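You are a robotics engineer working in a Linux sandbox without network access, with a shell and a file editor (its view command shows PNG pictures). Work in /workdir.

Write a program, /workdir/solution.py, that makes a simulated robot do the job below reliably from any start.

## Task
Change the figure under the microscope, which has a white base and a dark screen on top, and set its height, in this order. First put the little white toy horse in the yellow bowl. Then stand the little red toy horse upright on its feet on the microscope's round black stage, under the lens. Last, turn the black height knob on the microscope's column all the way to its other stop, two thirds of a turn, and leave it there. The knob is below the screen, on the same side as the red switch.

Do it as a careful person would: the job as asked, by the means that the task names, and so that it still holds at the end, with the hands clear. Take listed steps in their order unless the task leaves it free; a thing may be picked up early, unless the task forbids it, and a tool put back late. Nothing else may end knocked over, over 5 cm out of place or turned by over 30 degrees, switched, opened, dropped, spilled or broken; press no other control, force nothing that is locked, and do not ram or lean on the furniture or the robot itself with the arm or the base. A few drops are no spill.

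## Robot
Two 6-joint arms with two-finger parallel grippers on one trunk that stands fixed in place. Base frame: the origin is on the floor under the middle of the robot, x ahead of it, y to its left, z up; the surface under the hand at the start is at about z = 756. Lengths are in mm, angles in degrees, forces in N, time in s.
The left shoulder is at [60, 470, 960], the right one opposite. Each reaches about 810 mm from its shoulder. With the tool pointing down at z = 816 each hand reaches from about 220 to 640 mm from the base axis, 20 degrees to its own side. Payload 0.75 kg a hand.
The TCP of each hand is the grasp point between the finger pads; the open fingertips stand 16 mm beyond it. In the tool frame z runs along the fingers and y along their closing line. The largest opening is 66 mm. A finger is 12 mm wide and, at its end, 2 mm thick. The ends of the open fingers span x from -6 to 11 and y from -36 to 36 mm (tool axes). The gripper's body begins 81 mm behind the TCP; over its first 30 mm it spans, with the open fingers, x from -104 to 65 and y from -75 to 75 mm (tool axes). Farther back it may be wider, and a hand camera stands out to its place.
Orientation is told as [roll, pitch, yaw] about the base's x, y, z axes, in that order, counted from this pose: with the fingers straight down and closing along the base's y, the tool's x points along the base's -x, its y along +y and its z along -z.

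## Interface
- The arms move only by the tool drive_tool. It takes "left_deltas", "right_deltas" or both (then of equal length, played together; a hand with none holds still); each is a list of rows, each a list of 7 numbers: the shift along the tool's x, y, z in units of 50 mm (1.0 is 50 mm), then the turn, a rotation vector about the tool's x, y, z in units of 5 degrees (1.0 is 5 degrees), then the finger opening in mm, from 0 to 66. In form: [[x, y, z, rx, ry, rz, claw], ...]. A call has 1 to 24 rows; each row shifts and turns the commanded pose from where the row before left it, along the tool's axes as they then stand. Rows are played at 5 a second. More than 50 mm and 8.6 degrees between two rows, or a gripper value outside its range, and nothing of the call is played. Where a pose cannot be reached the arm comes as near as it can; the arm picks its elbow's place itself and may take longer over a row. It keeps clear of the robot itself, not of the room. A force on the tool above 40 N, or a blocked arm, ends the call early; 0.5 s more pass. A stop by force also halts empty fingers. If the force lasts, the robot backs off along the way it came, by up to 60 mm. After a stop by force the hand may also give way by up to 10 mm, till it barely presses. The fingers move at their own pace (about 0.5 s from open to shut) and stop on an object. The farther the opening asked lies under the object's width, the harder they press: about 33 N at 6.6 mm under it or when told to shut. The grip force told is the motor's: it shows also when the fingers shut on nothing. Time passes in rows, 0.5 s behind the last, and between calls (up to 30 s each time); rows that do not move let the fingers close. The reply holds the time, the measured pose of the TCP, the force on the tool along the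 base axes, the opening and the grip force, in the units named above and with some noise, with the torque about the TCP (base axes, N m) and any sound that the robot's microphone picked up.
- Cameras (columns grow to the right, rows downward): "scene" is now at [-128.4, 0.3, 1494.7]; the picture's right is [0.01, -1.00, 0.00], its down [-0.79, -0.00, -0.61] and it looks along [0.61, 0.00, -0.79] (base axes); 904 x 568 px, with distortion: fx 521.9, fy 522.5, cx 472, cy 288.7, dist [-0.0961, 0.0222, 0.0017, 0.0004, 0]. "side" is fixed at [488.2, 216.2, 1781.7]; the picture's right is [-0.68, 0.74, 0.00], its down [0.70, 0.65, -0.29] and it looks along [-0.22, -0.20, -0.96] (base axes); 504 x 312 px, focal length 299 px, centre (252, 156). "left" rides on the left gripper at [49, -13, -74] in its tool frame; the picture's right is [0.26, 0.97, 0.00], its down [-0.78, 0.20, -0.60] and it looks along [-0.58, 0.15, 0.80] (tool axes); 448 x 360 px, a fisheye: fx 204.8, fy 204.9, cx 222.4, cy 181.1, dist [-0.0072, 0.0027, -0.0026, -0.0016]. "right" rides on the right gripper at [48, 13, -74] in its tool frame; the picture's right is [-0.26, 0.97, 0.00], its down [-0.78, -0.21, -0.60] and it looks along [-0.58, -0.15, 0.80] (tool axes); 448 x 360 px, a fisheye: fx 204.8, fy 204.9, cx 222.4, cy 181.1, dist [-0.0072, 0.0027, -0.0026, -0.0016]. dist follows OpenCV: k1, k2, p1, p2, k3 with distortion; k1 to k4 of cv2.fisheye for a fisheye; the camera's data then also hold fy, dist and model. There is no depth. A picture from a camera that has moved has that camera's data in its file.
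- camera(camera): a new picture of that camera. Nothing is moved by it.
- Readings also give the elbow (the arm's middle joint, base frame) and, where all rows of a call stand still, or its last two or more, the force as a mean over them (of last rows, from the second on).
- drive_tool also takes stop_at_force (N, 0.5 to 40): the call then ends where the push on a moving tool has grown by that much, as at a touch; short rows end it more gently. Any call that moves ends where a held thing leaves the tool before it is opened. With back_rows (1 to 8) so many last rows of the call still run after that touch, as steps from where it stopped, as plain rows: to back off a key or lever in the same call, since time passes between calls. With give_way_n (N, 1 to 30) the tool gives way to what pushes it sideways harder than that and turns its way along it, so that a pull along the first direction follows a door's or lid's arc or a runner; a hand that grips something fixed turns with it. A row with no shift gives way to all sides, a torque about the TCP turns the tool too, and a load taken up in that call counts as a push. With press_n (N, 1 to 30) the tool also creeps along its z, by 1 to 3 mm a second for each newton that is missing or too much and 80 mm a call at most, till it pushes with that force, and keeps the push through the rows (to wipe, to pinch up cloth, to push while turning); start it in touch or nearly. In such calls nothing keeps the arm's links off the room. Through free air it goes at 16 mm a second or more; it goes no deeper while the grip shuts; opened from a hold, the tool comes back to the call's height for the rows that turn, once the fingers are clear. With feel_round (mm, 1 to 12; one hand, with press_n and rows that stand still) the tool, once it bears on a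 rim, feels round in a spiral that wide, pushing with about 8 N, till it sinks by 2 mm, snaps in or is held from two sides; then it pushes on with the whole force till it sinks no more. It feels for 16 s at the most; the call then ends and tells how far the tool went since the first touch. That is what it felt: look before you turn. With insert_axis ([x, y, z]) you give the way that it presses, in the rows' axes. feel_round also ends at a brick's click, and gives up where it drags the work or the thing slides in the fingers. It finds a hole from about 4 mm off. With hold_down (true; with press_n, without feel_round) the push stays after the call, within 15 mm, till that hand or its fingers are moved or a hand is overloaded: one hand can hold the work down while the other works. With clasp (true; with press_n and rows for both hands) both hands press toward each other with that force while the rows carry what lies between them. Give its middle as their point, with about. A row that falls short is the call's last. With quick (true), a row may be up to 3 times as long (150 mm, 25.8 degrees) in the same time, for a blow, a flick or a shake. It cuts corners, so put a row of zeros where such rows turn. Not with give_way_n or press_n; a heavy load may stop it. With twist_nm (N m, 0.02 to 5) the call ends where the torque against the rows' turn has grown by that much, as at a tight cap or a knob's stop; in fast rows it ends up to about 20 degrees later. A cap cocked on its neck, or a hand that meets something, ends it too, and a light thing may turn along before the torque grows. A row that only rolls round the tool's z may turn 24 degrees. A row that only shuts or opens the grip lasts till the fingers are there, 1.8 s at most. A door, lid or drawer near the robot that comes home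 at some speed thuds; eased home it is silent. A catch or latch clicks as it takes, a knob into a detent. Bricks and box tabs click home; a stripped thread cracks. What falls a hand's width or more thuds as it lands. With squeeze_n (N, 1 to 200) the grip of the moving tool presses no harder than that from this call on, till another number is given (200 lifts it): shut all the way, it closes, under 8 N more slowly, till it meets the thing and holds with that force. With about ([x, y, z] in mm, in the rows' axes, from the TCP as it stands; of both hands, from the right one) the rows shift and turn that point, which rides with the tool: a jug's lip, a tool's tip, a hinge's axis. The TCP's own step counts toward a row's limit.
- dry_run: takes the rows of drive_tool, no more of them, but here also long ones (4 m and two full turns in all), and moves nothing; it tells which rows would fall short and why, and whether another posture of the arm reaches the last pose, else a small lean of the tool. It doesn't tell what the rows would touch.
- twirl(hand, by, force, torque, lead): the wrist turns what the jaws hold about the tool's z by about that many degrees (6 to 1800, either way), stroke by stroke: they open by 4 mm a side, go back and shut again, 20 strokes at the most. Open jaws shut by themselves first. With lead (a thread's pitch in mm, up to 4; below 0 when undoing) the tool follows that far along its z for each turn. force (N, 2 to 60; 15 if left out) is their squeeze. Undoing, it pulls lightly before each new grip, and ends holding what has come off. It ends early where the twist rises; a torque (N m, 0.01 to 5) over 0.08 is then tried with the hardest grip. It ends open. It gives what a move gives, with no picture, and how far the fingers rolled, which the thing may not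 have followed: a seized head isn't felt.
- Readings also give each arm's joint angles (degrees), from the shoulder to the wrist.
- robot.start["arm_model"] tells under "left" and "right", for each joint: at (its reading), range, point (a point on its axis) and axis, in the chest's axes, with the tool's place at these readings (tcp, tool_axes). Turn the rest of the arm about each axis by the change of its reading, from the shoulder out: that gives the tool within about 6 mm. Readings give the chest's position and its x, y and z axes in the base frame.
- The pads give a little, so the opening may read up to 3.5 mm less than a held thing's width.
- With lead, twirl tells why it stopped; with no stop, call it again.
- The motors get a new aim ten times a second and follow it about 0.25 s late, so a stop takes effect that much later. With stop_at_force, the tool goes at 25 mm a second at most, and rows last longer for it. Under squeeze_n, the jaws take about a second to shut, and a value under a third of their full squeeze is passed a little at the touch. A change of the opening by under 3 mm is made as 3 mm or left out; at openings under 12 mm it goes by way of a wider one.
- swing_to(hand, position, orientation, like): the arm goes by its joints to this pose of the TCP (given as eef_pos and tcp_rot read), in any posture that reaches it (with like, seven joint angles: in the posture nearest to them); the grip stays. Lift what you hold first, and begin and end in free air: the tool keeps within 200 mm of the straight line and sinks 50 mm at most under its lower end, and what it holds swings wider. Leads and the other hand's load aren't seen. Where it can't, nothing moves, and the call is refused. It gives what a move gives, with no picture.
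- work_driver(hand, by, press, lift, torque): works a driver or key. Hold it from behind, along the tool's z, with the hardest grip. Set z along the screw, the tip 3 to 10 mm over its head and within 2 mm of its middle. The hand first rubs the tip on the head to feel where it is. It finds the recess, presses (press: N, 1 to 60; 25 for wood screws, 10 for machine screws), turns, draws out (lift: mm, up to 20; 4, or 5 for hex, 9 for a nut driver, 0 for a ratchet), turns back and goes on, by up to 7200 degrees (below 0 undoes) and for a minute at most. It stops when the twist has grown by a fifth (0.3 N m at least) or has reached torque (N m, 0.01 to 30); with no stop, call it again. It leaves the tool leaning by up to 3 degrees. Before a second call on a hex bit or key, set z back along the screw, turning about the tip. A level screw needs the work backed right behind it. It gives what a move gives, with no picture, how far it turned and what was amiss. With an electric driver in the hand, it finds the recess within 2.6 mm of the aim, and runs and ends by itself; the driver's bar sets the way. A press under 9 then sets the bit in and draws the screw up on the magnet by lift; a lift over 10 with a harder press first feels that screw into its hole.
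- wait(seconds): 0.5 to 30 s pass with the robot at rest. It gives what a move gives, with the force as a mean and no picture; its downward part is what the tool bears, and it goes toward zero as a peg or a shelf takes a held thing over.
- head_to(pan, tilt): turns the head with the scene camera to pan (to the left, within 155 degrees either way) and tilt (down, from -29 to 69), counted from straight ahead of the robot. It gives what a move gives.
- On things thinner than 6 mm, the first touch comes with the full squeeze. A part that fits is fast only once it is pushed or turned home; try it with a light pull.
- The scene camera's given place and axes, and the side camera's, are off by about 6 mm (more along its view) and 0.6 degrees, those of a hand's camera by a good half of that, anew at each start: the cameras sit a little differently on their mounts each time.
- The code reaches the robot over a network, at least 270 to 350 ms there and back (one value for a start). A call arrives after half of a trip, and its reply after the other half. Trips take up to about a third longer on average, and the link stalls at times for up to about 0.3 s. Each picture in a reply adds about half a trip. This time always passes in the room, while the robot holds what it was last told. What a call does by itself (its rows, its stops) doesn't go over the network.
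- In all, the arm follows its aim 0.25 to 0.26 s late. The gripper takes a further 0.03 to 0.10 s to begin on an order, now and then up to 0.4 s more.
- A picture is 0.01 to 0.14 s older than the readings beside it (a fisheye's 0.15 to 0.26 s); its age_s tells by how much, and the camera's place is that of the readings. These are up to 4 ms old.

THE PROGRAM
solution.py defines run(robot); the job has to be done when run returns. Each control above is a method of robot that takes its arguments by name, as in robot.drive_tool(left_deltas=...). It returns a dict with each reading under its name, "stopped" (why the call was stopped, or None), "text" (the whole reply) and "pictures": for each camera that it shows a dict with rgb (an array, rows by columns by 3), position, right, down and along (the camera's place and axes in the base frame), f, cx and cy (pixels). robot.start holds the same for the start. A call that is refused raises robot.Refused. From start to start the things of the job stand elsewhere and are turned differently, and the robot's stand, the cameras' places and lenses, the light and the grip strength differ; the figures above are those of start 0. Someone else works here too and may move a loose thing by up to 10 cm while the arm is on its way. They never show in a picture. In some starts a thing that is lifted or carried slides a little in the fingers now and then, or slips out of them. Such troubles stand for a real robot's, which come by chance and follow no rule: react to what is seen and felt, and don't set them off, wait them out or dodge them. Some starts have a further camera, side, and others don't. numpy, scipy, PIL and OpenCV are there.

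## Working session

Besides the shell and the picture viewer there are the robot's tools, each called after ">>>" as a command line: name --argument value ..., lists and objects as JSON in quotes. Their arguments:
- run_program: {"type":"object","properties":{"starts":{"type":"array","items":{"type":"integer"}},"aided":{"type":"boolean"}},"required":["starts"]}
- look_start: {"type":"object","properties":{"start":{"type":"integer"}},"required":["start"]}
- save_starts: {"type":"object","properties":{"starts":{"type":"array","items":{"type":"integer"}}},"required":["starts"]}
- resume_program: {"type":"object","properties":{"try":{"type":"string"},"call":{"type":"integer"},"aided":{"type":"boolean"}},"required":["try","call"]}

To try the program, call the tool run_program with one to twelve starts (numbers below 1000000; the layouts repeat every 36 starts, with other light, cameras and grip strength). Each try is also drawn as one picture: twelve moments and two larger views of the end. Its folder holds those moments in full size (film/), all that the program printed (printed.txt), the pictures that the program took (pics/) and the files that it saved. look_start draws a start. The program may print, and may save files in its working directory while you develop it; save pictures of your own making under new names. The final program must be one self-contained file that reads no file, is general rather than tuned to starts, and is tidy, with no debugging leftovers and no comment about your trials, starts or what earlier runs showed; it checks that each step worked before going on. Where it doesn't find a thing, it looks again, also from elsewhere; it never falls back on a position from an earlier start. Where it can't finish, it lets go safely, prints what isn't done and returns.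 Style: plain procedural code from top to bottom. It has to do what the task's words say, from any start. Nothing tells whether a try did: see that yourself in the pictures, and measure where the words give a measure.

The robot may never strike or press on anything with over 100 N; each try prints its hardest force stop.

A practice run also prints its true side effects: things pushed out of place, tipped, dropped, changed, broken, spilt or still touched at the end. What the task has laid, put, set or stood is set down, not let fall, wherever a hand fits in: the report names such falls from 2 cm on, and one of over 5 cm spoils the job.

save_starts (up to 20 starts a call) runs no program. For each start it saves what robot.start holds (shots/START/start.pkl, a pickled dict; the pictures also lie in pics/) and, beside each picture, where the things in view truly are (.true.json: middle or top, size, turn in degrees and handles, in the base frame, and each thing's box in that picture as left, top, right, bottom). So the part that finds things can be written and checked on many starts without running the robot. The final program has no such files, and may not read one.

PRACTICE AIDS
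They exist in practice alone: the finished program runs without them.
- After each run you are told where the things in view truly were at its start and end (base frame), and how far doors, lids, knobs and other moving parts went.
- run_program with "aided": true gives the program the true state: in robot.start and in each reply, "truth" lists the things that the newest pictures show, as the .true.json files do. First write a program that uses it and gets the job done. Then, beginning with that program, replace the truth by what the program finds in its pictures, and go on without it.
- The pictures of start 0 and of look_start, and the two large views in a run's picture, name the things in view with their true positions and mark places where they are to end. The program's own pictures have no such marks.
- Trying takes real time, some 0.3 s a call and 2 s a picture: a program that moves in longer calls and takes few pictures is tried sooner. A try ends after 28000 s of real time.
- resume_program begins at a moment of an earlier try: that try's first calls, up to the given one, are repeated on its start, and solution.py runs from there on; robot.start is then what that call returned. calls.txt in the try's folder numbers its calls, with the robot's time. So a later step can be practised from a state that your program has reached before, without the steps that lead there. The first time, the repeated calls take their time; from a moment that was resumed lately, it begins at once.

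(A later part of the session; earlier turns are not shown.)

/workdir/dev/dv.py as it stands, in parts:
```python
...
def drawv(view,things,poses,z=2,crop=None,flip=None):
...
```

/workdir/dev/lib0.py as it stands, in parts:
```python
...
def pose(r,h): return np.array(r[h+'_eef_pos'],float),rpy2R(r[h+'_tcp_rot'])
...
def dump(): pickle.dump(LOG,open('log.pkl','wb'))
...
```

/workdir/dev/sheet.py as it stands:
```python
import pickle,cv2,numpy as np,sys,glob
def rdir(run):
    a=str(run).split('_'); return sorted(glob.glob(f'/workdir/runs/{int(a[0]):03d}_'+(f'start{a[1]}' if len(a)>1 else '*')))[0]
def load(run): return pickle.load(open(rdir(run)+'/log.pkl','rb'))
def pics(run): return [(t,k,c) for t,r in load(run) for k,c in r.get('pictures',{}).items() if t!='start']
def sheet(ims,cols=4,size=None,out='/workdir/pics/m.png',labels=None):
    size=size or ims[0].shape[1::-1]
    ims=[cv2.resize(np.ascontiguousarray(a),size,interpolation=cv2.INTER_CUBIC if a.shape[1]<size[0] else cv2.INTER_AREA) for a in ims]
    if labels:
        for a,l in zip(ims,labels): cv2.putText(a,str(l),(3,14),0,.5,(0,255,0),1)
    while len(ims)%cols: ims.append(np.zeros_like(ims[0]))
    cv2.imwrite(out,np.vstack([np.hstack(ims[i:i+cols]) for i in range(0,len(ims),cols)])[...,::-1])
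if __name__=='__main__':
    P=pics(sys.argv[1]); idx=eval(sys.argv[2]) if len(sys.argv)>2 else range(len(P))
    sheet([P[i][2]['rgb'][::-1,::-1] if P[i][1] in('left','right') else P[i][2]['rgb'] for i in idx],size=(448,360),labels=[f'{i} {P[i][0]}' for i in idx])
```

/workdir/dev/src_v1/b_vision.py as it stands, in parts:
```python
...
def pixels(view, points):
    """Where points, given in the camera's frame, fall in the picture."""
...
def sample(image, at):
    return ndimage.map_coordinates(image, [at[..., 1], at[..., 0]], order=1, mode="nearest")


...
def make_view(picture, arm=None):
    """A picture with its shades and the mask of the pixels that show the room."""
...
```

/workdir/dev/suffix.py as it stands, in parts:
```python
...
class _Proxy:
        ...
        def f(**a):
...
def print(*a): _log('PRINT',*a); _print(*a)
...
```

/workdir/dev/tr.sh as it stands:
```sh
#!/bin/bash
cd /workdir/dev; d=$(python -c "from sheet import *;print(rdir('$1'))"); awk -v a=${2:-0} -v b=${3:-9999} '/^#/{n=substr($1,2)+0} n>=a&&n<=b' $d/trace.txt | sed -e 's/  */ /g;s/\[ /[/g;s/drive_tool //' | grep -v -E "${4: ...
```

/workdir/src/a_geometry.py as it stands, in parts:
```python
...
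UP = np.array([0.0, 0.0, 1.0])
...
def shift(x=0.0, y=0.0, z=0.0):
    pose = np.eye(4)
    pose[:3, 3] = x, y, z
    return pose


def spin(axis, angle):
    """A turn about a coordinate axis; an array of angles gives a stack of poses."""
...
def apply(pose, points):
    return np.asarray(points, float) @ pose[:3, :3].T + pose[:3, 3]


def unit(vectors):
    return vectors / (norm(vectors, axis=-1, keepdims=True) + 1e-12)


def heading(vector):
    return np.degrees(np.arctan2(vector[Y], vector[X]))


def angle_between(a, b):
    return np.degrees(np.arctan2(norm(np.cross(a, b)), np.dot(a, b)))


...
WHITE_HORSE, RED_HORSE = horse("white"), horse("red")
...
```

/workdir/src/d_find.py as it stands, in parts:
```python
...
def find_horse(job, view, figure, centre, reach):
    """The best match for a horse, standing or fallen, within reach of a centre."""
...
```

>>> run_program --starts '[0,1,3,4,5,6]' --aided true

```text
start 0: the program ran to its end; ended at 266 s after 102 calls; force stops 0; side effects: none; picture: runs/012_start0/film.png
truly, at the start (base frame, mm): toy horse middle [491.0, -21.0, 795.0], turned 90.0 degrees; trinket bowl middle [477.0, 324.0, 782.0], turned -43.0 degrees; toy horse middle [347.0, -273.0, 779.0], turned 11.0 degrees; coin microscope stage top [491.0, -27.0, 772.0], turned -120.0 degrees; coin microscope focus dial middle [522.0, -83.0, 908.0], turned to 0.0 degrees (shut 0.0, open 240.0); coin microscope middle [512.0, -39.0, 901.0], turned -120.0 degrees; coin microscope lamp switch middle [430.0, -58.0, 777.0], turned to -0.0 degrees (shut 0.0, open 40.0); desk lamp arm middle [646.0, -134.0, 1292.0], turned to 0.1 degrees (shut -15.0, open 35.0); coin microscope plug middle [605.0, 110.0, 777.0], turned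 89.0 degrees; coin microscope cord middle [648.0, 35.0, 770.0]
truly, at the end (base frame, mm): toy horse middle [477.0, 337.0, 786.0], turned 88.0 degrees; trinket bowl middle [477.0, 325.0, 782.0], turned -43.0 degrees; toy horse middle [489.0, -33.0, 795.0], turned -83.0 degrees; coin microscope stage top [491.0, -27.0, 772.0], turned -119.0 degrees; coin microscope focus dial middle [523.0, -83.0, 908.0], turned to 240.0 degrees (shut 0.0, open 240.0)
truly, parts that move: coin microscope focus dial turns from 0 (shut) to 240 (open) degrees: 0 at the start, 0 to 240 on the way, 240 at the end; coin microscope lamp switch turns from 0 (shut) to 40 (open) degrees: -0 at the start, -0 to -0 on the way, -0 at the end; desk lamp arm turns from -15 (shut) to 35 (open) degrees: 0.1 at the start, 0.1 to 0.1 on the way, 0.1 at the end; calculator point key slides from 0 (shut) to 2 (open) mm: -0 at the start, -0 to -0 on the way, -0 at the end; calculator zero key slides from 0 (shut) to 2 (open) mm: -0 at the start, -0 to -0 on the way, -0 at the end; calculator equals key slides from 0 (shut) to 2 (open) mm: -0 at the start, -0 to -0 on the way, -0 at the end; calculator plus key slides from 0 (shut) to 2 (open) mm: -0 at the start, -0 to -0 on the way, -0 at the end; calculator two key slides from 0 (shut) to 2 (open) mm: -0 at the start, -0 to -0 on the way, -0 at the end
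Done

start 1: the program ran to its end; ended at 287 s after 110 calls; force stops 0; side effects: none; picture: runs/012_start1/film.png
truly, at the start (base frame, mm): toy horse middle [441.0, -72.0, 795.0], turned 90.0 degrees; trinket bowl middle [361.0, 217.0, 782.0], turned 0.0 degrees; toy horse middle [466.0, -240.0, 779.0], turned -62.0 degrees; coin microscope stage top [441.0, -77.0, 772.0], turned -120.0 degrees; coin microscope focus dial middle [472.0, -133.0, 908.0], turned to 0.0 degrees (shut 0.0, open 240.0); coin microscope middle [462.0, -90.0, 901.0], turned -120.0 degrees; desk lamp arm middle [596.0, -184.0, 1292.0], turned to 0.1 degrees (shut -15.0, open 35.0); coin microscope lamp switch middle [380.0, -109.0, 777.0], turned to -0.0 degrees (shut 0.0, open 40.0); coin microscope plug middle [555.0, 60.0, 777.0], turned 89.0 degrees
truly, at the end (base frame, mm): toy horse middle [364.0, 226.0, 786.0], turned 65.0 degrees; trinket bowl middle [361.0, 217.0, 782.0], turned 0.0 degrees; toy horse middle [434.0, -77.0, 795.0], turned -179.0 degrees; coin microscope stage top [442.0, -77.0, 772.0], turned -119.0 degrees; coin microscope focus dial middle [473.0, -133.0, 908.0], turned to 240.0 degrees (shut 0.0, open 240.0)
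truly, parts that move: coin microscope focus dial turns from 0 (shut) to 240 (open) degrees: 0 at the start, 0 to 240 on the way, 240 at the end; desk lamp arm turns from -15 (shut) to 35 (open) degrees: 0.1 at the start, 0.1 to 0.1 on the way, 0.1 at the end; coin microscope lamp switch turns from 0 (shut) to 40 (open) degrees: -0 at the start, -0 to -0 on the way, -0 at the end; calculator plus key slides from 0 (shut) to 2 (open) mm: -0 at the start, -0 to -0 on the way, -0 at the end; calculator equals key slides from 0 (shut) to 2 (open) mm: -0 at the start, -0 to -0 on the way, -0 at the end; calculator point key slides from 0 (shut) to 2 (open) mm: -0 at the start, -0 to -0 on the way, -0 at the end; calculator zero key slides from 0 (shut) to 2 (open) mm: -0 at the start, -0 to -0 on the way, -0 at the end; calculator minus key slides from 0 (shut) to 2 (open) mm: -0 at the start, -0 to -0 on the way, -0 at the end
Done

start 3: the program ran to its end; ended at 467 s after 179 calls; force stops 0; side effects: none; picture: runs/012_start3/film.png
truly, at the start (base frame, mm): toy horse middle [491.0, -22.0, 795.0], turned 90.0 degrees; trinket bowl middle [468.0, 282.0, 782.0], turned -51.0 degrees; toy horse middle [379.0, -269.0, 779.0], turned 152.0 degrees; coin microscope stage top [491.0, -27.0, 772.0], turned -120.0 degrees; coin microscope focus dial middle [522.0, -83.0, 908.0], turned to 0.0 degrees (shut 0.0, open 240.0); coin microscope middle [512.0, -40.0, 901.0], turned -120.0 degrees; coin microscope lamp switch middle [430.0, -59.0, 777.0], turned to -0.0 degrees (shut 0.0, open 40.0); coin microscope plug middle [605.0, 110.0, 777.0], turned 89.0 degrees; desk lamp arm middle [646.0, -134.0, 1292.0], turned to 0.1 degrees (shut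 -15.0, open 35.0); coin microscope cord middle [648.0, 35.0, 770.0]; model lorry middle [670.0, 200.0, 776.0], turned 110.0 degrees
truly, at the end (base frame, mm): toy horse middle [471.0, 291.0, 786.0], turned 76.0 degrees; trinket bowl middle [468.0, 282.0, 782.0], turned -52.0 degrees; toy horse middle [485.0, -30.0, 795.0], turned -167.0 degrees; coin microscope stage top [491.0, -28.0, 772.0], turned -119.0 degrees; coin microscope focus dial middle [523.0, -84.0, 908.0], turned to 240.0 degrees (shut 0.0, open 240.0)
truly, parts that move: coin microscope focus dial turns from 0 (shut) to 240 (open) degrees: 0 at the start, 0 to 240 on the way, 240 at the end; coin microscope lamp switch turns from 0 (shut) to 40 (open) degrees: -0 at the start, -0 to -0 on the way, 0 at the end; desk lamp arm turns from -15 (shut) to 35 (open) degrees: 0.1 at the start, 0.1 to 0.1 on the way, 0.1 at the end; calculator zero key slides from 0 (shut) to 2 (open) mm: -0 at the start, -0 to -0 on the way, -0 at the end; calculator point key slides from 0 (shut) to 2 (open) mm: -0 at the start, -0 to -0 on the way, -0 at the end; calculator equals key slides from 0 (shut) to 2 (open) mm: -0 at the start, -0 to -0 on the way, -0 at the end; calculator plus key slides from 0 (shut) to 2 (open) mm: -0 at the start, -0 to -0 on the way, -0 at the end; calculator one key slides from 0 (shut) to 2 (open) mm: -0 at the start, -0 to -0 on the way, -0 at the end
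stand_red_on_stage: the red horse is not where it was expected
stand_red_on_stage: the red horse does not stand in the middle of the stage
Done

start 4: the program ran to its end; ended at 542 s after 201 calls; force stops 0; side effects: lead horse tipped; lead horse is still touched; picture: runs/012_start4/film.png
truly, at the start (base frame, mm): toy horse middle [391.0, -22.0, 795.0], turned 90.0 degrees; trinket bowl middle [307.0, 212.0, 782.0], turned -114.0 degrees; toy horse middle [421.0, -386.0, 779.0], turned 29.0 degrees; coin microscope stage top [391.0, -27.0, 772.0], turned -120.0 degrees; coin microscope middle [412.0, -40.0, 901.0], turned -120.0 degrees; coin microscope lamp switch middle [330.0, -59.0, 777.0], turned to -0.0 degrees (shut 0.0, open 40.0); coin microscope plug middle [505.0, 110.0, 777.0], turned 89.0 degrees; coin microscope cord middle [548.0, 35.0, 770.0]; desk lamp arm middle [546.0, -134.0, 1292.0], turned to 0.1 degrees (shut -15.0, open 35.0); model lorry middle [570.0, 200.0, 776.0], turned 110.0 degrees; calculator equals key middle [652.0, 84.0, 771.0], slid to -0.0 (shut 0.0, open 2.0); calculator zero key middle [652.0, 128.0, 771.0], slid to -0.0 (shut 0.0, open 2.0); ink pad middle [620.0, -29.0, 764.0], turned 91.0 degrees; calculator three key middle [674.0, 84.0, 771.0], slid to -0.0 (shut 0.0, open 2.0); calculator one key middle [674.0, 128.0, 771.0], slid to -0.0 (shut 0.0, open 2.0); rubber stamp middle [620.0, -150.0, 795.0], turned 100.0 degrees
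truly, at the end (base frame, mm): toy horse middle [315.0, 226.0, 789.0], turned 54.0 degrees; trinket bowl middle [307.0, 212.0, 782.0], turned -114.0 degrees; toy horse middle [349.0, -31.0, 844.0], turned 4.0 degrees; coin microscope stage top [391.0, -27.0, 772.0], turned -120.0 degrees; coin microscope middle [412.0, -40.0, 901.0], turned -120.0 degrees; coin microscope lamp switch middle [330.0, -59.0, 777.0], turned to -0.0 degrees (shut 0.0, open 40.0); coin microscope plug middle [505.0, 110.0, 777.0], turned 89.0 degrees; coin microscope cord middle [548.0, 35.0, 770.0]; ink pad middle [620.0, -29.0, 764.0], turned 91.0 degrees; rubber stamp middle [620.0, -150.0, 795.0], turned 100.0 degrees; model lorry middle [570.0, 200.0, 776.0], turned 110.0 degrees; calculator plus key middle [652.0, 62.0, 771.0], slid to -0.0 (shut 0.0, open 2.0); calculator equals key middle [652.0, 84.0, 771.0], slid to -0.0 (shut 0.0, open 2.0); calculator point key middle [652.0, 106.0, 771.0], slid to -0.0 (shut 0.0, open 2.0); calculator minus key middle [674.0, 62.0, 771.0], slid to -0.0 (shut 0.0, open 2.0); calculator zero key middle [652.0, 128.0, 771.0], slid to -0.0 (shut 0.0, open 2.0)
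truly, parts that move: coin microscope lamp switch turns from 0 (shut) to 40 (open) degrees: -0 at the start, -0 to -0 on the way, -0 at the end; desk lamp arm turns from -15 (shut) to 35 (open) degrees: 0.1 at the start, 0.1 to 0.1 on the way, 0.1 at the end; calculator equals key slides from 0 (shut) to 2 (open) mm: -0 at the start, -0 to -0 on the way, -0 at the end; calculator zero key slides from 0 (shut) to 2 (open) mm: -0 at the start, -0 to -0 on the way, -0 at the end; calculator three key slides from 0 (shut) to 2 (open) mm: -0 at the start, -0 to -0 on the way, -0 at the end; calculator one key slides from 0 (shut) to 2 (open) mm: -0 at the start, -0 to -0 on the way, -0 at the end; calculator plus key slides from 0 (shut) to 2 (open) mm: -0 at the start, -0 to -0 on the way, -0 at the end; calculator point key slides from 0 (shut) to 2 (open) mm: -0 at the start, -0 to -0 on the way, -0 at the end
stand_red_on_stage: the red horse is not where it was expected
stand_red_on_stage: the red horse does not stand in the middle of the stage
stand_red_on_stage: the horse is not where it was expected
stand_red_on_stage: right hand out of reach, approached as far as the arm can
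stand_red_on_stage: the microscope and the bowl are not both in sight
stand_red_on_stage: the hand cannot get to the horse's place
Not done stand_red_on_stage

start 5: the program ran to its end; ended at 491 s after 190 calls; force stops 0; side effects: none; picture: runs/012_start5/film.png
truly, at the start (base frame, mm): toy horse middle [441.0, -22.0, 795.0], turned 90.0 degrees; trinket bowl middle [379.0, 192.0, 782.0], turned -38.0 degrees; toy horse middle [313.0, -202.0, 779.0], turned -120.0 degrees; coin microscope stage top [441.0, -27.0, 772.0], turned -120.0 degrees; coin microscope focus dial middle [472.0, -83.0, 908.0], turned to 0.0 degrees (shut 0.0, open 240.0); coin microscope middle [462.0, -40.0, 901.0], turned -120.0 degrees; coin microscope lamp switch middle [380.0, -59.0, 777.0], turned to -0.0 degrees (shut 0.0, open 40.0); coin microscope plug middle [555.0, 110.0, 777.0], turned 89.0 degrees; desk lamp arm middle [596.0, -134.0, 1292.0], turned to 0.1 degrees (shut -15.0, open 35.0); coin microscope cord middle [598.0, 35.0, 770.0]; model lorry middle [620.0, 200.0, 776.0], turned 110.0 degrees; rubber stamp middle [670.0, -150.0, 795.0], turned 100.0 degrees; desk lamp middle [605.0, -450.0, 1041.0], turned 90.0 degrees; desk lamp switch middle [642.0, -420.0, 783.0], turned to -0.0 degrees (shut 0.0, open 40.0)
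truly, at the end (base frame, mm): toy horse middle [381.0, 204.0, 786.0], turned 80.0 degrees; trinket bowl middle [379.0, 192.0, 782.0], turned -39.0 degrees; toy horse middle [437.0, -28.0, 795.0], turned -174.0 degrees; coin microscope stage top [441.0, -27.0, 772.0], turned -120.0 degrees; coin microscope focus dial middle [473.0, -83.0, 908.0], turned to 240.0 degrees (shut 0.0, open 240.0)
truly, parts that move: coin microscope focus dial turns from 0 (shut) to 240 (open) degrees: 0 at the start, 0 to 240 on the way, 240 at the end; coin microscope lamp switch turns from 0 (shut) to 40 (open) degrees: -0 at the start, -0 to -0 on the way, -0 at the end; desk lamp arm turns from -15 (shut) to 35 (open) degrees: 0.1 at the start, 0.1 to 0.1 on the way, 0.1 at the end; desk lamp switch turns from 0 (shut) to 40 (open) degrees: -0 at the start, -0 to -0 on the way, -0 at the end; calculator point key slides from 0 (shut) to 2 (open) mm: -0 at the start, -0 to -0 on the way, -0 at the end; calculator equals key slides from 0 (shut) to 2 (open) mm: -0 at the start, -0 to -0 on the way, -0 at the end; calculator zero key slides from 0 (shut) to 2 (open) mm: -0 at the start, -0 to -0 on the way, -0 at the end; calculator plus key slides from 0 (shut) to 2 (open) mm: -0 at the start, -0 to -0 on the way, -0 at the end
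stand_red_on_stage: the red horse is not where it was expected
stand_red_on_stage: the red horse is not where it was expected
Done

start 6: the program ran to its end; ended at 534 s after 208 calls; force stops 0; side effects: none; picture: runs/012_start6/film.png
truly, at the start (base frame, mm): toy horse middle [441.0, -22.0, 795.0], turned 90.0 degrees; trinket bowl middle [458.0, 249.0, 782.0], turned 162.0 degrees; toy horse middle [401.0, -264.0, 779.0], turned -152.0 degrees; coin microscope stage top [441.0, -27.0, 772.0], turned -120.0 degrees; coin microscope focus dial middle [472.0, -83.0, 908.0], turned to 0.0 degrees (shut 0.0, open 240.0); coin microscope middle [462.0, -40.0, 901.0], turned -120.0 degrees; coin microscope lamp switch middle [380.0, -59.0, 777.0], turned to -0.0 degrees (shut 0.0, open 40.0); coin microscope plug middle [555.0, 110.0, 777.0], turned 89.0 degrees; coin microscope cord middle [598.0, 35.0, 770.0]; desk lamp arm middle [596.0, -134.0, 1292.0], turned to 0.1 degrees (shut -15.0, open 35.0); model lorry middle [620.0, 200.0, 776.0], turned 110.0 degrees; rubber stamp middle [670.0, -150.0, 795.0], turned 100.0 degrees; calculator plus key middle [702.0, 62.0, 771.0], slid to -0.0 (shut 0.0, open 2.0); ink pad middle [670.0, -29.0, 764.0], turned 91.0 degrees
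truly, at the end (base frame, mm): toy horse middle [458.0, 265.0, 786.0], turned 94.0 degrees; trinket bowl middle [458.0, 249.0, 782.0], turned 162.0 degrees; toy horse middle [435.0, -31.0, 795.0], turned -175.0 degrees; coin microscope stage top [443.0, -29.0, 772.0], turned -120.0 degrees; coin microscope focus dial middle [474.0, -85.0, 908.0], turned to 240.0 degrees (shut 0.0, open 240.0)
truly, parts that move: coin microscope focus dial turns from 0 (shut) to 240 (open) degrees: 0 at the start, 0 to 240 on the way, 240 at the end; coin microscope lamp switch turns from 0 (shut) to 40 (open) degrees: -0 at the start, -0 to -0 on the way, -0 at the end; desk lamp arm turns from -15 (shut) to 35 (open) degrees: 0.1 at the start, 0.1 to 0.1 on the way, 0.1 at the end; calculator plus key slides from 0 (shut) to 2 (open) mm: -0 at the start, -0 to -0 on the way, -0 at the end; calculator equals key slides from 0 (shut) to 2 (open) mm: -0 at the start, -0 to -0 on the way, -0 at the end; calculator point key slides from 0 (shut) to 2 (open) mm: -0 at the start, -0 to -0 on the way, -0 at the end; calculator zero key slides from 0 (shut) to 2 (open) mm: -0 at the start, -0 to -0 on the way, -0 at the end; calculator three key slides from 0 (shut) to 2 (open) mm: -0 at the start, -0 to -0 on the way, -0 at the end
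stand_red_on_stage: the red horse is not where it was expected
stand_red_on_stage: the red horse is not where it was expected
Done
```

```bash
cd /workdir/dev; cat > multi.py <<'E'
# python multi.py "12_3:84 12_4:90" crop  -> sheet of the best fit of the last kind per picture
from dv import *
import dv
crop=int(sys.argv[2]) if len(sys.argv)>2 else None
ims=[];lab=[];C={}
for tok in sys.argv[1].split():
    run,ns=tok.split(':')
    if run not in C:
        L=load(run); C[run]=({c['n']:(t,k,c) for t,r in L[1:] for k,c in r.get('pictures',{}).items()},pickle.load(open(rdir(run)+'/fits.pkl','rb')))
    P,F=C[run]
    for n in map(int,ns.split(',')):
        t,k,c=P[n]; v=make_view(c); fs=[f for f in F if f['n']==n and f['names'][0]]
        if not fs: ims.append(c['rgb'][::-1,::-1] if k in('left','right') else c['rgb']); lab.append(f'{run}:{n}'); continue
        last=fs[-1]['names'][0]; f=max([f for f in fs if f['names'][0]==last],key=lambda f:f['support'][0]); v.free=np.unpackbits(f['free'])[:v.free.size].reshape(v.free.shape).astype(np.float32)
        m=len(f['names']); ims.append(drawv(v,[getattr(dv,x) for x in f['names']][::-1],list(f['poses'][:m])[::-1],3 if crop else 2,crop)); lab.append(f"{run}:{n} {int(100*f['support'][0])}")
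n=len(ims); cols=6 if n>15 else 5 if n>8 else 4 if n>6 else 3 if n>4 else n; w=min(1600//cols,520)
sheet(ims,cols,(w,w if crop else int(w*.8)),labels=lab)
E
for s in 0 1 3 4 5 6; do echo == $s; ./tr.sh 12_$s | awk '/^#/{n=$1} /PRINT/{print n,$0} /camera right take_bearings<stand_red/{printf "%s ",n}'; done
```

```text
== 0
#60 #78 #102 PRINT Done
== 1
#63 #83 #110 PRINT Done
== 3
#52 #73 #73 PRINT stand_red_on_stage: the red horse is not where it was expected
#93 #110 #110 PRINT stand_red_on_stage: the red horse does not stand in the middle of the stage
#137 #152 #179 PRINT Done
== 4
#65 #83 #83 PRINT stand_red_on_stage: the red horse is not where it was expected
#108 #131 #131 PRINT stand_red_on_stage: the red horse does not stand in the middle of the stage
#148 PRINT stand_red_on_stage: the horse is not where it was expected
#164 PRINT stand_red_on_stage: right hand out of reach, approached as far as the arm can
#172 PRINT stand_red_on_stage: the microscope and the bowl are not both in sight
#201 #201 PRINT stand_red_on_stage: the hand cannot get to the horse's place
#201 PRINT Not done stand_red_on_stage
== 5
#64 #84 #84 PRINT stand_red_on_stage: the red horse is not where it was expected
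#107 #123 #123 PRINT stand_red_on_stage: the red horse is not where it was expected
#148 #165 #190 PRINT Done
== 6
#65 #94 #94 PRINT stand_red_on_stage: the red horse is not where it was expected
#121 #138 #138 PRINT stand_red_on_stage: the red horse is not where it was expected
#164 #183 #208 PRINT Done
```

```bash
cd /workdir/dev; python multi.py "12_0:78 12_1:83 12_3:73,110 12_4:83,131 12_5:84,123 12_6:94,138" 130
```

```text
(no output)
```

View /workdir/pics/m.png

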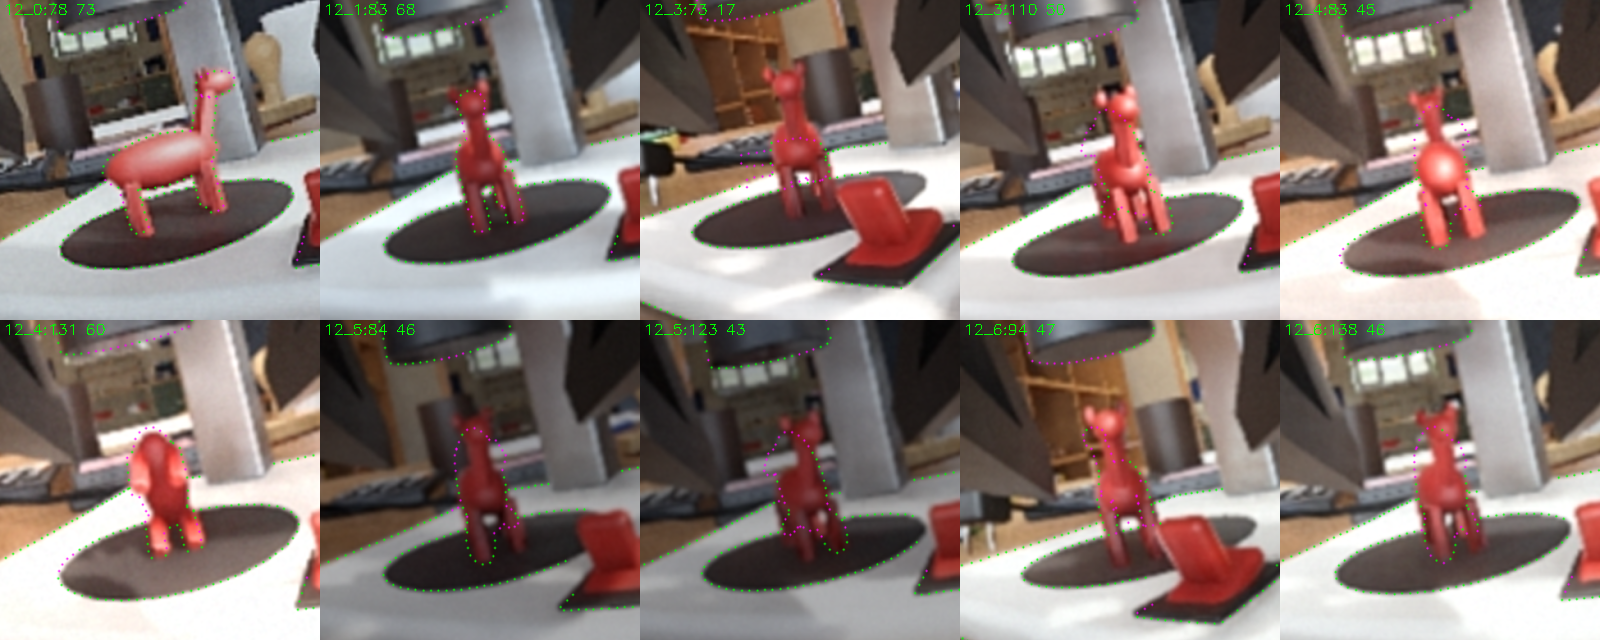

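```bash
cd /workdir/dev; cat > mkset.py <<'E'
# collect hand pictures with true horse poses -> set.pkl
from dv import *
import os
out=pickle.load(open('set.pkl','rb')) if os.path.exists('set.pkl') else {}
for run in sys.argv[1:]:
    L=load(run); F=pickle.load(open(rdir(run)+'/fits.pkl','rb')); st=None
    for t,r in L:
        for x in r.get('truth',[]):
            if x['name']=='coin microscope stage': st=x
        for k,c in r.get('pictures',{}).items():
            if 'n' not in c: continue
            fs=[f for f in F if f['n']==c['n'] and f['names'][0]=='MICROSCOPE' and f['support'][0]>.6]
            if not fs: continue
            scope=shift(*st['top'][:2],756)@spin(Z,-29.6); cam=scope@inv(fs[-1]['poses'][0])
            hs=[x for x in r['truth'] if x['name']=='toy horse']
            bw=[x for x in r['truth'] if x['name']=='trinket bowl']
            out[f'{run}:{c["n"]}']=dict(pic=c,kind=k,tag=t,scope=scope,cam=cam,free=fs[-1]['free'],horses=hs,bowl=bw)
pickle.dump(out,open('set.pkl','wb')); print(len(out))
E
python mkset.py 12_0 12_1 12_3 12_4 12_5 12_6
cat > u8.py <<'E'
from dv import *
from multiprocessing import Pool
cv2.setNumThreads(1)
S=pickle.load(open('set.pkl','rb'))
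def view_of(s):
    v=make_view(s['pic']); v.pose=s['cam']; v.free=np.unpackbits(s['free'])[:v.free.size].reshape(v.free.shape).astype(np.float32); return v
def cases():
    for key,s in S.items():
        if s['kind']=='scene' or not s['horses']: continue
        h=s['horses'][0 if s['kind']=='left' else -1]
        if h['foot_top_z'][0] not in (756,772): continue
        p=apply(inv(s['cam']),h['centre'])
        if 125<norm(p)<300 and unit(p)[2]>.7: yield key,h
def one(a):
    key,h=a; s=S[key]; v=view_of(s); job=SimpleNamespace(scope=s['scope'],bowl=None); fig=WHITE_HORSE if s['kind']=='left' else RED_HORSE
    if sample(v.free,pixels(v,apply(inv(s['cam']),[h['centre']])))[0]<.5: return None
    t=time.time(); m=find_horse(job,v,fig,np.array(h['centre'])+(5,-5,0),40); t=time.time()-t
    err=norm((apply(m.pose,(5.5,0,2))-h['centre'])[:2]); dy=(heading(m.pose[:,X])-h['yaw']+180)%360-180; tilt=angle_between(m.pose[:3,Z],UP)
    el=np.degrees(np.arcsin(unit(s['cam'][:3,3]-h['centre'])[2]))
    return key,fig[0].colour,s['tag'].split()[-1],int(el),round(m.support,2),round(err,1),round(dy),round(tilt),h['tilt'],round(t,1)
if __name__=='__main__':
    R=[r for r in Pool(2).map(one,list(cases())) if r]
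    bad=[r for r in R if abs(r[7]-r[8])>20 or r[5]>8 or (r[8]<5 and abs(r[6])>15) or r[4]<.55]
    for r in bad: print(*r)
    print(len(bad),'of',len(R),'mean support',np.mean([r[4] for r in R]).round(2),'t',np.mean([r[-1] for r in R]).round(1))
E
OMP_NUM_THREADS=1 python u8.py
```

```text
237
12_1:83 red stand_red_on_stage 8 0.69 8.7 -3 0 0 3.7
12_3:73 red stand_red_on_stage 5 0.23 66.9 -34 89 0 3.8
12_3:110 red stand_red_on_stage 7 0.52 7.6 -17 66 0 2.8
12_3:152 red stand_red_on_stage 8 0.5 55.3 163 0 0 3.7
12_4:43 red peer_at 28 0.77 14.1 0 0 0 2.2
12_4:45 red travel 22 0.73 28.2 178 0 0 2.7
12_4:47 red pick_up 21 0.7 20.9 -3 0 0 2.6
12_4:49 red pick_up 11 0.57 34.5 170 0 0 3.1
12_4:83 red stand_red_on_stage 7 0.48 0.6 166 67 0 2.9
12_5:84 red stand_red_on_stage 7 0.46 12.9 -14 68 0 3.0
12_5:123 red stand_red_on_stage 7 0.44 7.5 154 65 0 2.8
12_5:138 red pick_up 7 0.36 62.4 21 90 0 5.1
12_6:94 red stand_red_on_stage 4 0.47 77.3 -173 0 0 4.2
12_6:138 red stand_red_on_stage 7 0.47 12.6 177 66 0 2.9
12_6:183 red stand_red_on_stage 8 0.62 14.1 0 0 0 4.0
15 of 54 mean support 0.72 t 4.0
```

```bash
cd /workdir/dev; ./tr.sh 12_4 88 131 'miss|align<find|truth \[315|fit take_b' | cut -c1-125 | awk '!/glide/ || !(p~/glide/){print} {p=$0}'; ./tr.sh 12_4 163 166 'truth' | cut -c1-190; python multi.py "12_4:91,93,108,111,116,123"
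```

```text
#89 camera scene survey<recover<persist
 truth [395.0, -27.0, 795.0] -6.0 0 [772.0, 817.0]
 fit find_microscope<survey MICROSCOPE [94] [-7.8 -0.1 13.6 0.7 0.1 0.2]
#90 camera scene locate_horse<pick_up<stand_red_on_stage
 truth [395.0, -27.0, 795.0] -6.0 0 [772.0, 817.0]
 choose az 0 dip 35 way [0. 0. 0.] q [77. 35. 91. 114. -61. -65.] room [49.5] 0.3 s
 route room [128 181 135 117 104 103 124 63 44 69 72 63 51 41 47] zmax 1230.0 0.6 s
#91 travel<peer_at<locate_horse<pick_u 24 t 241.3 [407.8, -219.2, 1168.0] q [36 -23 124 24 -3 -52] F [-10 -6 -7] Mz 0.04 gap 
#92 travel<peer_at<locate_horse<pick_u 24 t 247.0 [283.7, 35.6, 1022.8] q [75 12 100 116 -28 -23] F [-4 -16 -2] Mz -0.09 gap 
#93 travel<peer_at<locate_horse<pick_u 15 t 250.9 [310.8, -17.5, 885.0] q [79 34 93 112 -62 -64] F [0 -2 2] Mz -0.04 gap 39.8
#94 camera right take_bearings<peer_at<locate_horse
 truth [395.0, -27.0, 795.0] -6.0 0 [772.0, 817.0]
 choose az 2 dip 32 way [-0.7 -0. 0.7] q [76. 38. 93. 107. -58. -59.] room [10.8] 0.1 s
 route room [53 50 47 44 41 39] zmax 883.0 0.0 s
#95 travel<pick_up<stand_red_on_stage< 15 t 260.0 [327.2, -20.5, 858.2] q [78 37 95 105 -59 -58] F [0 0 1] Mz 0.09 gap 42.9 0
#96 camera right take_bearings<pick_up<stand_red_on_stage
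 truth [395.0, -27.0, 795.0] -6.0 0 [772.0, 817.0]
 fit align<pick_up RED_HORSE [51 94] [-0.5 -0.4 0. 0. 0. -1.1 -0. -0. -0. 0. -0. -0. ]
#97 glide<pick_up<stand_red_on_stage<p 9 t 264.6 [356.8, -18.1, 825.4] q [74 43 92 101 -56 -56] F [-2 -2 1] Mz 0.02 gap 42.9 
#98 camera right take_bearings<pick_up<stand_red_on_stage
 truth [395.0, -27.0, 795.0] -6.0 0 [772.0, 817.0]
 fit align<pick_up RED_HORSE [64 91] [1.2 -0.3 0. 0. 0. 1.5 0. -0. -0. 0.1 -0. -0.1]
#99 glide<pick_up<stand_red_on_stage<p 8 t 268.9 [380.3, -17.2, 800.7] q [71 47 89 98 -54 -55] F [-2 -3 1] Mz 0.02 gap 42.9 0
#100 camera right take_bearings<pick_up<stand_red_on_stage
 truth [395.0, -27.0, 795.0] -6.0 0 [772.0, 817.0]
 fit align<pick_up RED_HORSE [80 88] [1. -0.2 0. 0. 0. 0.4 0. 0. -0. 0.1 -0. -0. ]
#101 set_fingers<pick_up<stand_red_on_s 2 t 272.9 [380.6, -16.4, 800.6] q [71 47 89 98 -54 -55] F [0 2 1] Mz -0.02 gap 24.9 0
#102 set_fingers<pick_up<stand_red_on_s 2 t 274.9 [380.6, -16.4, 800.6] q [71 47 89 98 -54 -55] F [0 1 0] Mz 0.02 gap 15.8 10
#103 glide<withdraw<pick_up<stand_red_o 5 t 276.7 [380.3, -17.6, 800.3] q [71 47 90 98 -54 -55] F [0 -1 0] Mz 0.03 gap 15.8 9
#108 camera right take_bearings<stand_red_on_stage<persist
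 truth [342.0, -29.0, 845.0] -6.0 63 [811.0, 878.0]
 fit check_hold<stand_red_on_stage RED_HORSE [40 95] [0.6 -0.2 0.3 1.3 0.8 -2.8]
 fit check_hold<stand_red_on_stage RED_HORSE [46 95] [0.1 -0.4 4.2 -1.4 1.8 -2.6]
 choose az 0 dip 29 way [-1. -0. 0.2] q [79. 44. 92. 104. -62. -50.] room [9.4] 1.2 s
 route room [-1 22 34 31 30 29] zmax 865.0 0.3 s
#109 travel<stand_on<stand_red_on_stage 12 t 292.4 [330.1, 36.4, 859.8] q [78 40 95 83 -51 -60] F [1 3 -4] Mz -0.12 gap 15.6 
#110 camera right take_bearings<travel<stand_on
 truth [347.0, 30.0, 849.0] 5.0 55 [814.0, 884.0]
 route room [39 27 29 33 31 24] zmax 867.0 0.3 s
#111 travel<stand_on<stand_red_on_stage 17 t 297.9 [310.7, -20.7, 828.1] q [81 42 96 100 -63 -49] F [-1 2 -2] Mz 0.04 gap 15.
#112 camera right take_bearings<stand_on<stand_red_on_stage
 truth [324.0, -30.0, 816.0] -7.0 60 [782.0, 850.0]
 fit check_hold<stand_on RED_HORSE [45 91] [1.5 0.1 1. -0.8 3.4 -2.3]
 fit check_hold<stand_on RED_HORSE [42 91] [1.4 -0.2 1.4 -3.9 3.3 -1.9]
#113 glide<stand_on<stand_red_on_stage< 9 t 302.6 [353.5, -17.4, 811.4] q [75 46 91 99 -59 -52] F [1 0 -3] Mz -0.03 gap 15.6 
#114 camera right take_bearings<stand_on<stand_red_on_stage
 truth [366.0, -27.0, 799.0] -8.0 61 [765.0, 832.0]
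 fit check_hold<stand_on RED_HORSE [53 94] [1.2 -0.2 1. -1.6 2.6 -1.7]
#115 glide<stand_on<stand_red_on_stage< 7 t 306.5 [375.1, -17.5, 806.5] q [73 48 89 97 -58 -52] F [0 4 -4] Mz -0.05 gap 15.6 
#116 camera right take_bearings<stand_on<stand_red_on_stage
 truth [388.0, -27.0, 794.0] -8.0 61 [760.0, 828.0]
 fit check_hold<stand_on RED_HORSE [53 89] [-0. 0. 0.4 -0.7 0.3 -0.2]
#117 glide<stand_on<stand_red_on_stage< 5 t 310.2 [379.9, -16.8, 804.1] q [72 48 89 97 -57 -52] F [4 11 -4] Mz -0.04 gap 15.6
#121 camera right take_bearings<stand_on<stand_red_on_stage
 truth [393.0, -27.0, 791.0] -7.0 63 [757.0, 824.0]
 fit check_hold<stand_on RED_HORSE [51 90] [-0.2 0. -0. -1.1 -0.2 0.8]
#122 glide<stand_on<stand_red_on_stage< 5 t 319.6 [381.3, -17.9, 802.6] q [72 48 89 96 -57 -52] F [3 8 -4] Mz -0.08 gap 15.6 
#124 camera right take_bearings<stand_on<stand_red_on_stage
 truth [392.0, -28.0, 790.0] -7.0 66 [757.0, 823.0]
 fit check_hold<stand_on RED_HORSE [49 88] [-0.3 0. -0.2 1.1 0. -0.3]
 fit check_hold<stand_on RED_HORSE [50 89] [4.6 0.3 -0.5 1.8 -7.8 -0.7]
#125 glide<stand_on<stand_red_on_stage< 5 t 325.8 [381.8, -19.5, 805.2] q [72 48 89 97 -57 -53] F [0 3 -2] Mz -0.01 gap 15.6 
#127 set_fingers<let_go<stand_on<stand_ 2 t 328.9 [382.3, -18.7, 807.5] q [72 48 89 97 -57 -53] F [-2 -9 1] Mz -0.01 gap 22.7
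#128 set_fingers<let_go<stand_on<stand_ 2 t 330.4 [382.6, -18.0, 808.2] q [72 48 89 96 -57 -52] F [-1 -2 1] Mz 0.06 gap 39.6 
#129 glide<withdraw<let_go<stand_on 5 t 332.4 [381.9, -18.4, 810.5] q [72 47 89 97 -57 -53] F [-1 -1 -3] Mz -0.04 gap 39.6 0.
#131 camera right take_bearings<stand_red_on_stage<persist
 truth [400.0, -28.0, 789.0] -7.0 68 [757.0, 821.0]
PRINT stand_red_on_stage: the red horse does not stand in the middle of the stage
 route room [31 27 36 48 71 106 152 162 159 136 147 170 176 156 129] zmax 1121.0 0.5 s
#163 travel<peer_at<locate_horse<pick_u 24 t 450.6 [306.0, 4.6, 1126.2] q [63 -1 107 25 0 -54] F [-8 -13 -1] Mz 0.13 gap 39.6 0.1 {'right hand out of reach, approached as far as the arm can'
#164 swing_to anchor_command<travel<peer_at<loca 0 t 452.1 [306.3, 4.6, 1126.5] q [63 -1 107 24 0 -53] F [2 3 -2] Mz -0.08 gap 39.6 0.0 
PRINT stand_red_on_stage: right hand out of reach, approached as far as the arm can
 route room [79 77 58 64 93 126 130 134 137 146 155 128] zmax 1140.0 0.0 s
#165 travel<park<recover<persist 24 t 457.8 [243.8, -483.8, 1070.6] q [-1 -33 118 -3 96 -2] F [11 1 6] Mz -0.01 gap 39.6 0.0 
#166 travel<park<recover<persist 2 t 459.0 [243.7, -484.0, 1070.6] q [-1 -33 118 -3 96 -2] F [4 0 3] Mz 0.03 gap 39.6 0.1 
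 miss [-1.1 -1.8 1.9] [-42 -49 -5 -13 3 -11] sag [-5 -71 -33 -12 -3 -6] slack [23 52 37 16 22 24]Traceback (most recent call last):
  File "/workdir/dev/multi.py", line 12, in <module>
    t,k,c=P[n]; v=make_view(c); fs=[f for f in F if f['n']==n and f['names'][0]]
          ~^^^
KeyError: 91
```

```bash
cd /workdir/dev; grep -h -o "{'right hand out of reach.*" ../runs/012_*/trace.txt | cut -c1-400; grep -c REFUSED ../runs/012_*/trace.txt; ./tr.sh 12_6 184 208 'truth \[|miss' | cut -c1-140 | sed 's/<persist//'; for s in 0 1 3 4 5 6; do grep -h "fit make_arm" ../runs/012_start$s/trace.txt | cut -c30-; done
```

```text
{'right hand out of reach, approached as far as the arm can': "row 14 (row 14: the arm can't take that pose from this posture; short by 15.0 mm and 5.0 degrees)"}
../runs/012_start0/trace.txt:0
../runs/012_start1/trace.txt:0
../runs/012_start3/trace.txt:0
../runs/012_start4/trace.txt:0
../runs/012_start5/trace.txt:0
../runs/012_start6/trace.txt:0
#184 travel<turn_knob 24 t 471.7 [352.2, -169.4, 835.9] q [34 20 140 -40 -43 86] F [3 3 6] Mz -0.05 gap 33.7 0.1 
#185 travel<turn_knob 24 t 477.3 [465.0, -175.7, 911.4] q [23 29 126 -37 -68 65] F [-10 -5 6] Mz -0.04 gap 33.7 0.1 
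#186 travel<turn_knob 11 t 480.4 [444.8, -138.7, 897.9] q [29 31 125 -34 -65 15] F [-1 0 -4] Mz -0.01 gap 33.7 0.1 
#187 camera right take_bearings<turn_knob
 fit take_bearings<turn_knob MICROSCOPE [64] [1.2 0.2 0.1 -0.5 -0. 2.3]
#188 glide<turn_knob 22 t 486.6 [467.7, -127.2, 892.5] q [30 34 120 -33 -63 -107] F [-1 -1 -5] Mz 0.03 gap 33.7 0.1 
#189 camera right take_bearings<turn_knob
 fit take_bearings<turn_knob MICROSCOPE [66] [0.2 0.1 0.1 0.1 0.5 0.7]
#190 glide<turn_knob 7 t 489.8 [482.3, -108.4, 898.7] q [31 35 115 -31 -60 -107] F [-2 -2 -2] Mz -0.02 gap 33.7 0.0 
#191 camera right take_bearings<turn_knob
 fit take_bearings<turn_knob MICROSCOPE [70] [-0.1 -0.1 0. -0.2 0.1 0.1]
#192 glide<turn_knob 5 t 492.7 [481.3, -106.7, 899.3] q [32 35 115 -31 -61 -107] F [-4 -3 -2] Mz 0.0 gap 33.7 0.1 
#193 camera right take_bearings<turn_knob
 fit take_bearings<turn_knob MICROSCOPE [72] [-0. -0.1 -0. -0.1 0.2 0.1]
#194 set_fingers<turn_knob 2 t 495.7 [481.6, -107.1, 897.9] q [31 35 115 -31 -60 -106] F [-5 -1 0] Mz 0.2 gap 7.8 26.8 {'left_mean f
#195 turn_knob 24 t 501.4 [480.2, -106.3, 896.3] q [32 35 115 -32 -60 11] F [-1 -1 0] Mz -0.12 gap 7.8 26.6 
#196 turn_knob 23 t 506.8 [480.4, -106.3, 897.7] q [31 35 115 -32 -60 130] F [-1 2 0] Mz -0.06 gap 7.8 26.9 
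#197 turn_knob 1 t 507.9 [480.5, -106.3, 897.8] q [31 35 115 -32 -60 133] F [0 1 1] Mz -0.13 gap 7.8 27.1 
#198 turn_knob 1 t 508.9 [480.5, -106.3, 897.8] q [31 35 115 -32 -60 135] F [0 1 0] Mz -0.31 gap 7.8 26.5 
#199 set_fingers<turn_knob 2 t 510.4 [481.1, -106.8, 898.2] q [31 35 115 -31 -60 136] F [1 0 -3] Mz -0.08 gap 32.0 0.1 {'left_mean f
#200 glide<withdraw<turn_knob 5 t 512.2 [481.5, -106.3, 906.6] q [31 34 115 -32 -60 136] F [2 2 -2] Mz 0.04 gap 32.0 0.1 
#201 glide<withdraw<turn_knob 5 t 514.1 [481.1, -106.7, 903.3] q [31 34 115 -32 -60 136] F [-2 1 -2] Mz 0.04 gap 32.0 0.0 
#202 glide<withdraw<turn_knob 12 t 517.4 [441.8, -170.0, 905.4] q [25 28 130 -36 -69 133] F [-4 1 1] Mz -0.0 gap 32.0 0.1 
#203 glide<turn_knob 22 t 522.6 [455.7, -148.3, 902.9] q [28 31 125 -34 -66 12] F [6 3 -6] Mz -0.04 gap 32.0 0.0 
#204 camera right take_bearings<turn_knob
 truth dial 240.0
 fit take_bearings<turn_knob MICROSCOPE [63] [0.2 -0.2 -0.3 -0.1 -0.3 -0.4]
 route room [50 54 75 57 47 45 52 66 89 102 119 141 165 164 140] zmax 1080.0 0.0 s
#205 travel<park<turn_knob 24 t 529.1 [363.7, -477.9, 1019.5] q [2 -20 120 -6 64 -2] F [3 1 -8] Mz -0.01 gap 32.0 0.1 
#206 travel<park<turn_knob 9 t 531.8 [230.4, -479.0, 1067.4] q [-5 -34 119 1 98 -5] F [-2 1 -3] Mz -0.02 gap 32.0 0.0 
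#208 camera scene survey
 truth dial 240.0
 fit find_microscope<survey MICROSCOPE [89] [-3.5 -0.5 1.9 0.2 -0.2 1.2]
 fit align<find_bowl BOWL [100 88] [1. 0.2 0. 0. 0. 0. 0. 0. 0. 0. 0. 0. ]
 fit align<find_horse RED_HORSE [67 89] [0.5 2.8 0. 0. 0. 1.5 0. 0. 0. 0. 0. 0. ]
 fit align<find_horse RED_HORSE [57 89] [-0.3 0.2 0. 3. -0. 4.9 0. 0. 0. 0. 0. 0. ]
 fit align<find_horse RED_HORSE [65 89] [-1. 0.7 -0. -0. 0.1 -0.9 0. 0. 0. 0. 0. 0. ]
 fit align<find_horse RED_HORSE [65 89] [0.2 0.2 0. 0. 0. -0.2 0. 0. 0. 0. 0. 0. ]
 fit align<find_horse RED_HORSE [65 89] [-1.4 -0.2 -0. 0.8 1.6 -2. 0. 0. 0. 0. 0. 0. ]
 fit align<find_horse RED_HORSE [62 89] [0.8 2.7 0. 0. 0. 1.6 0. 0. 0. 0. 0. 0. ]
PRINT Done
] [ 0.9  1.6  5.  -0.   0.1 -0.4]
] [ 0.1  0.8  3.2 -0.2  0.1 -0. ]
] [-2.6 -2.5  2.2 -0.1  0.2  0.1]
] [-2.2  0.5 -3.9 -0.   0.   0.1]
] [-0.  -1.5 -3.   0.   0.  -0.2]
] [ 0.6  0.9 -1.3 -0.  -0.1  0.1]
] [-1.1 -3.7 -2.9  0.1  0.1  0.1]
] [ 0.4  1.3  5.1 -0.1 -0.  -0. ]
] [ 1.8  2.3 -2.6 -0.1  0.1  0.1]
] [-1.2  2.6 -4.1 -0.   0.   0.2]
] [ 2.5  1.3  1.9 -0.1  0.2 -0.1]
] [-1.5  3.2  1.7 -0.2 -0.   0.2]
```

```bash
cd /workdir/dev; cat > mv.py <<'E'
from dv import *
for run in sys.argv[1:]:
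    L=load(run); last={}; o=[]
    for t,r in L:
        for x in r.get('truth',[]):
            k={'coin microscope stage':'top','trinket bowl':'centre'}.get(x['name'])
            if k:
                v=tuple(x[k][:2])+(x['yaw'],)
                if x['name'] in last and last[x['name']]!=v: o.append(f"{t}:{x['name'][-5:]}{np.subtract(v,last[x['name']]).astype(int)}")
                last[x['name']]=v
    print(run,*o)
E
python mv.py 12_0 12_1 12_3 12_4 12_5 12_6
```

```text
12_0 33 let_go: bowl[ 0  1 -1] 34 follow: bowl[0 0 1] 89 persist:stage[0 0 1]
12_1 98 persist:stage[0 0 1] 102 turn_knob:stage[1 0 0]
12_3 30 let_go: bowl[ 0  0 -1] 165 persist:stage[-1 -1  0] 166 persist:stage[1 0 1]
12_4
12_5 31 follow: bowl[ 0  0 -1] 177 persist:stage[-1  0  0] 178 persist:stage[1 0 0]
12_6 194 turn_knob:stage[-1  0  0] 195 persist:stage[ 0 -2  0] 196 persist:stage[3 0 0]
```

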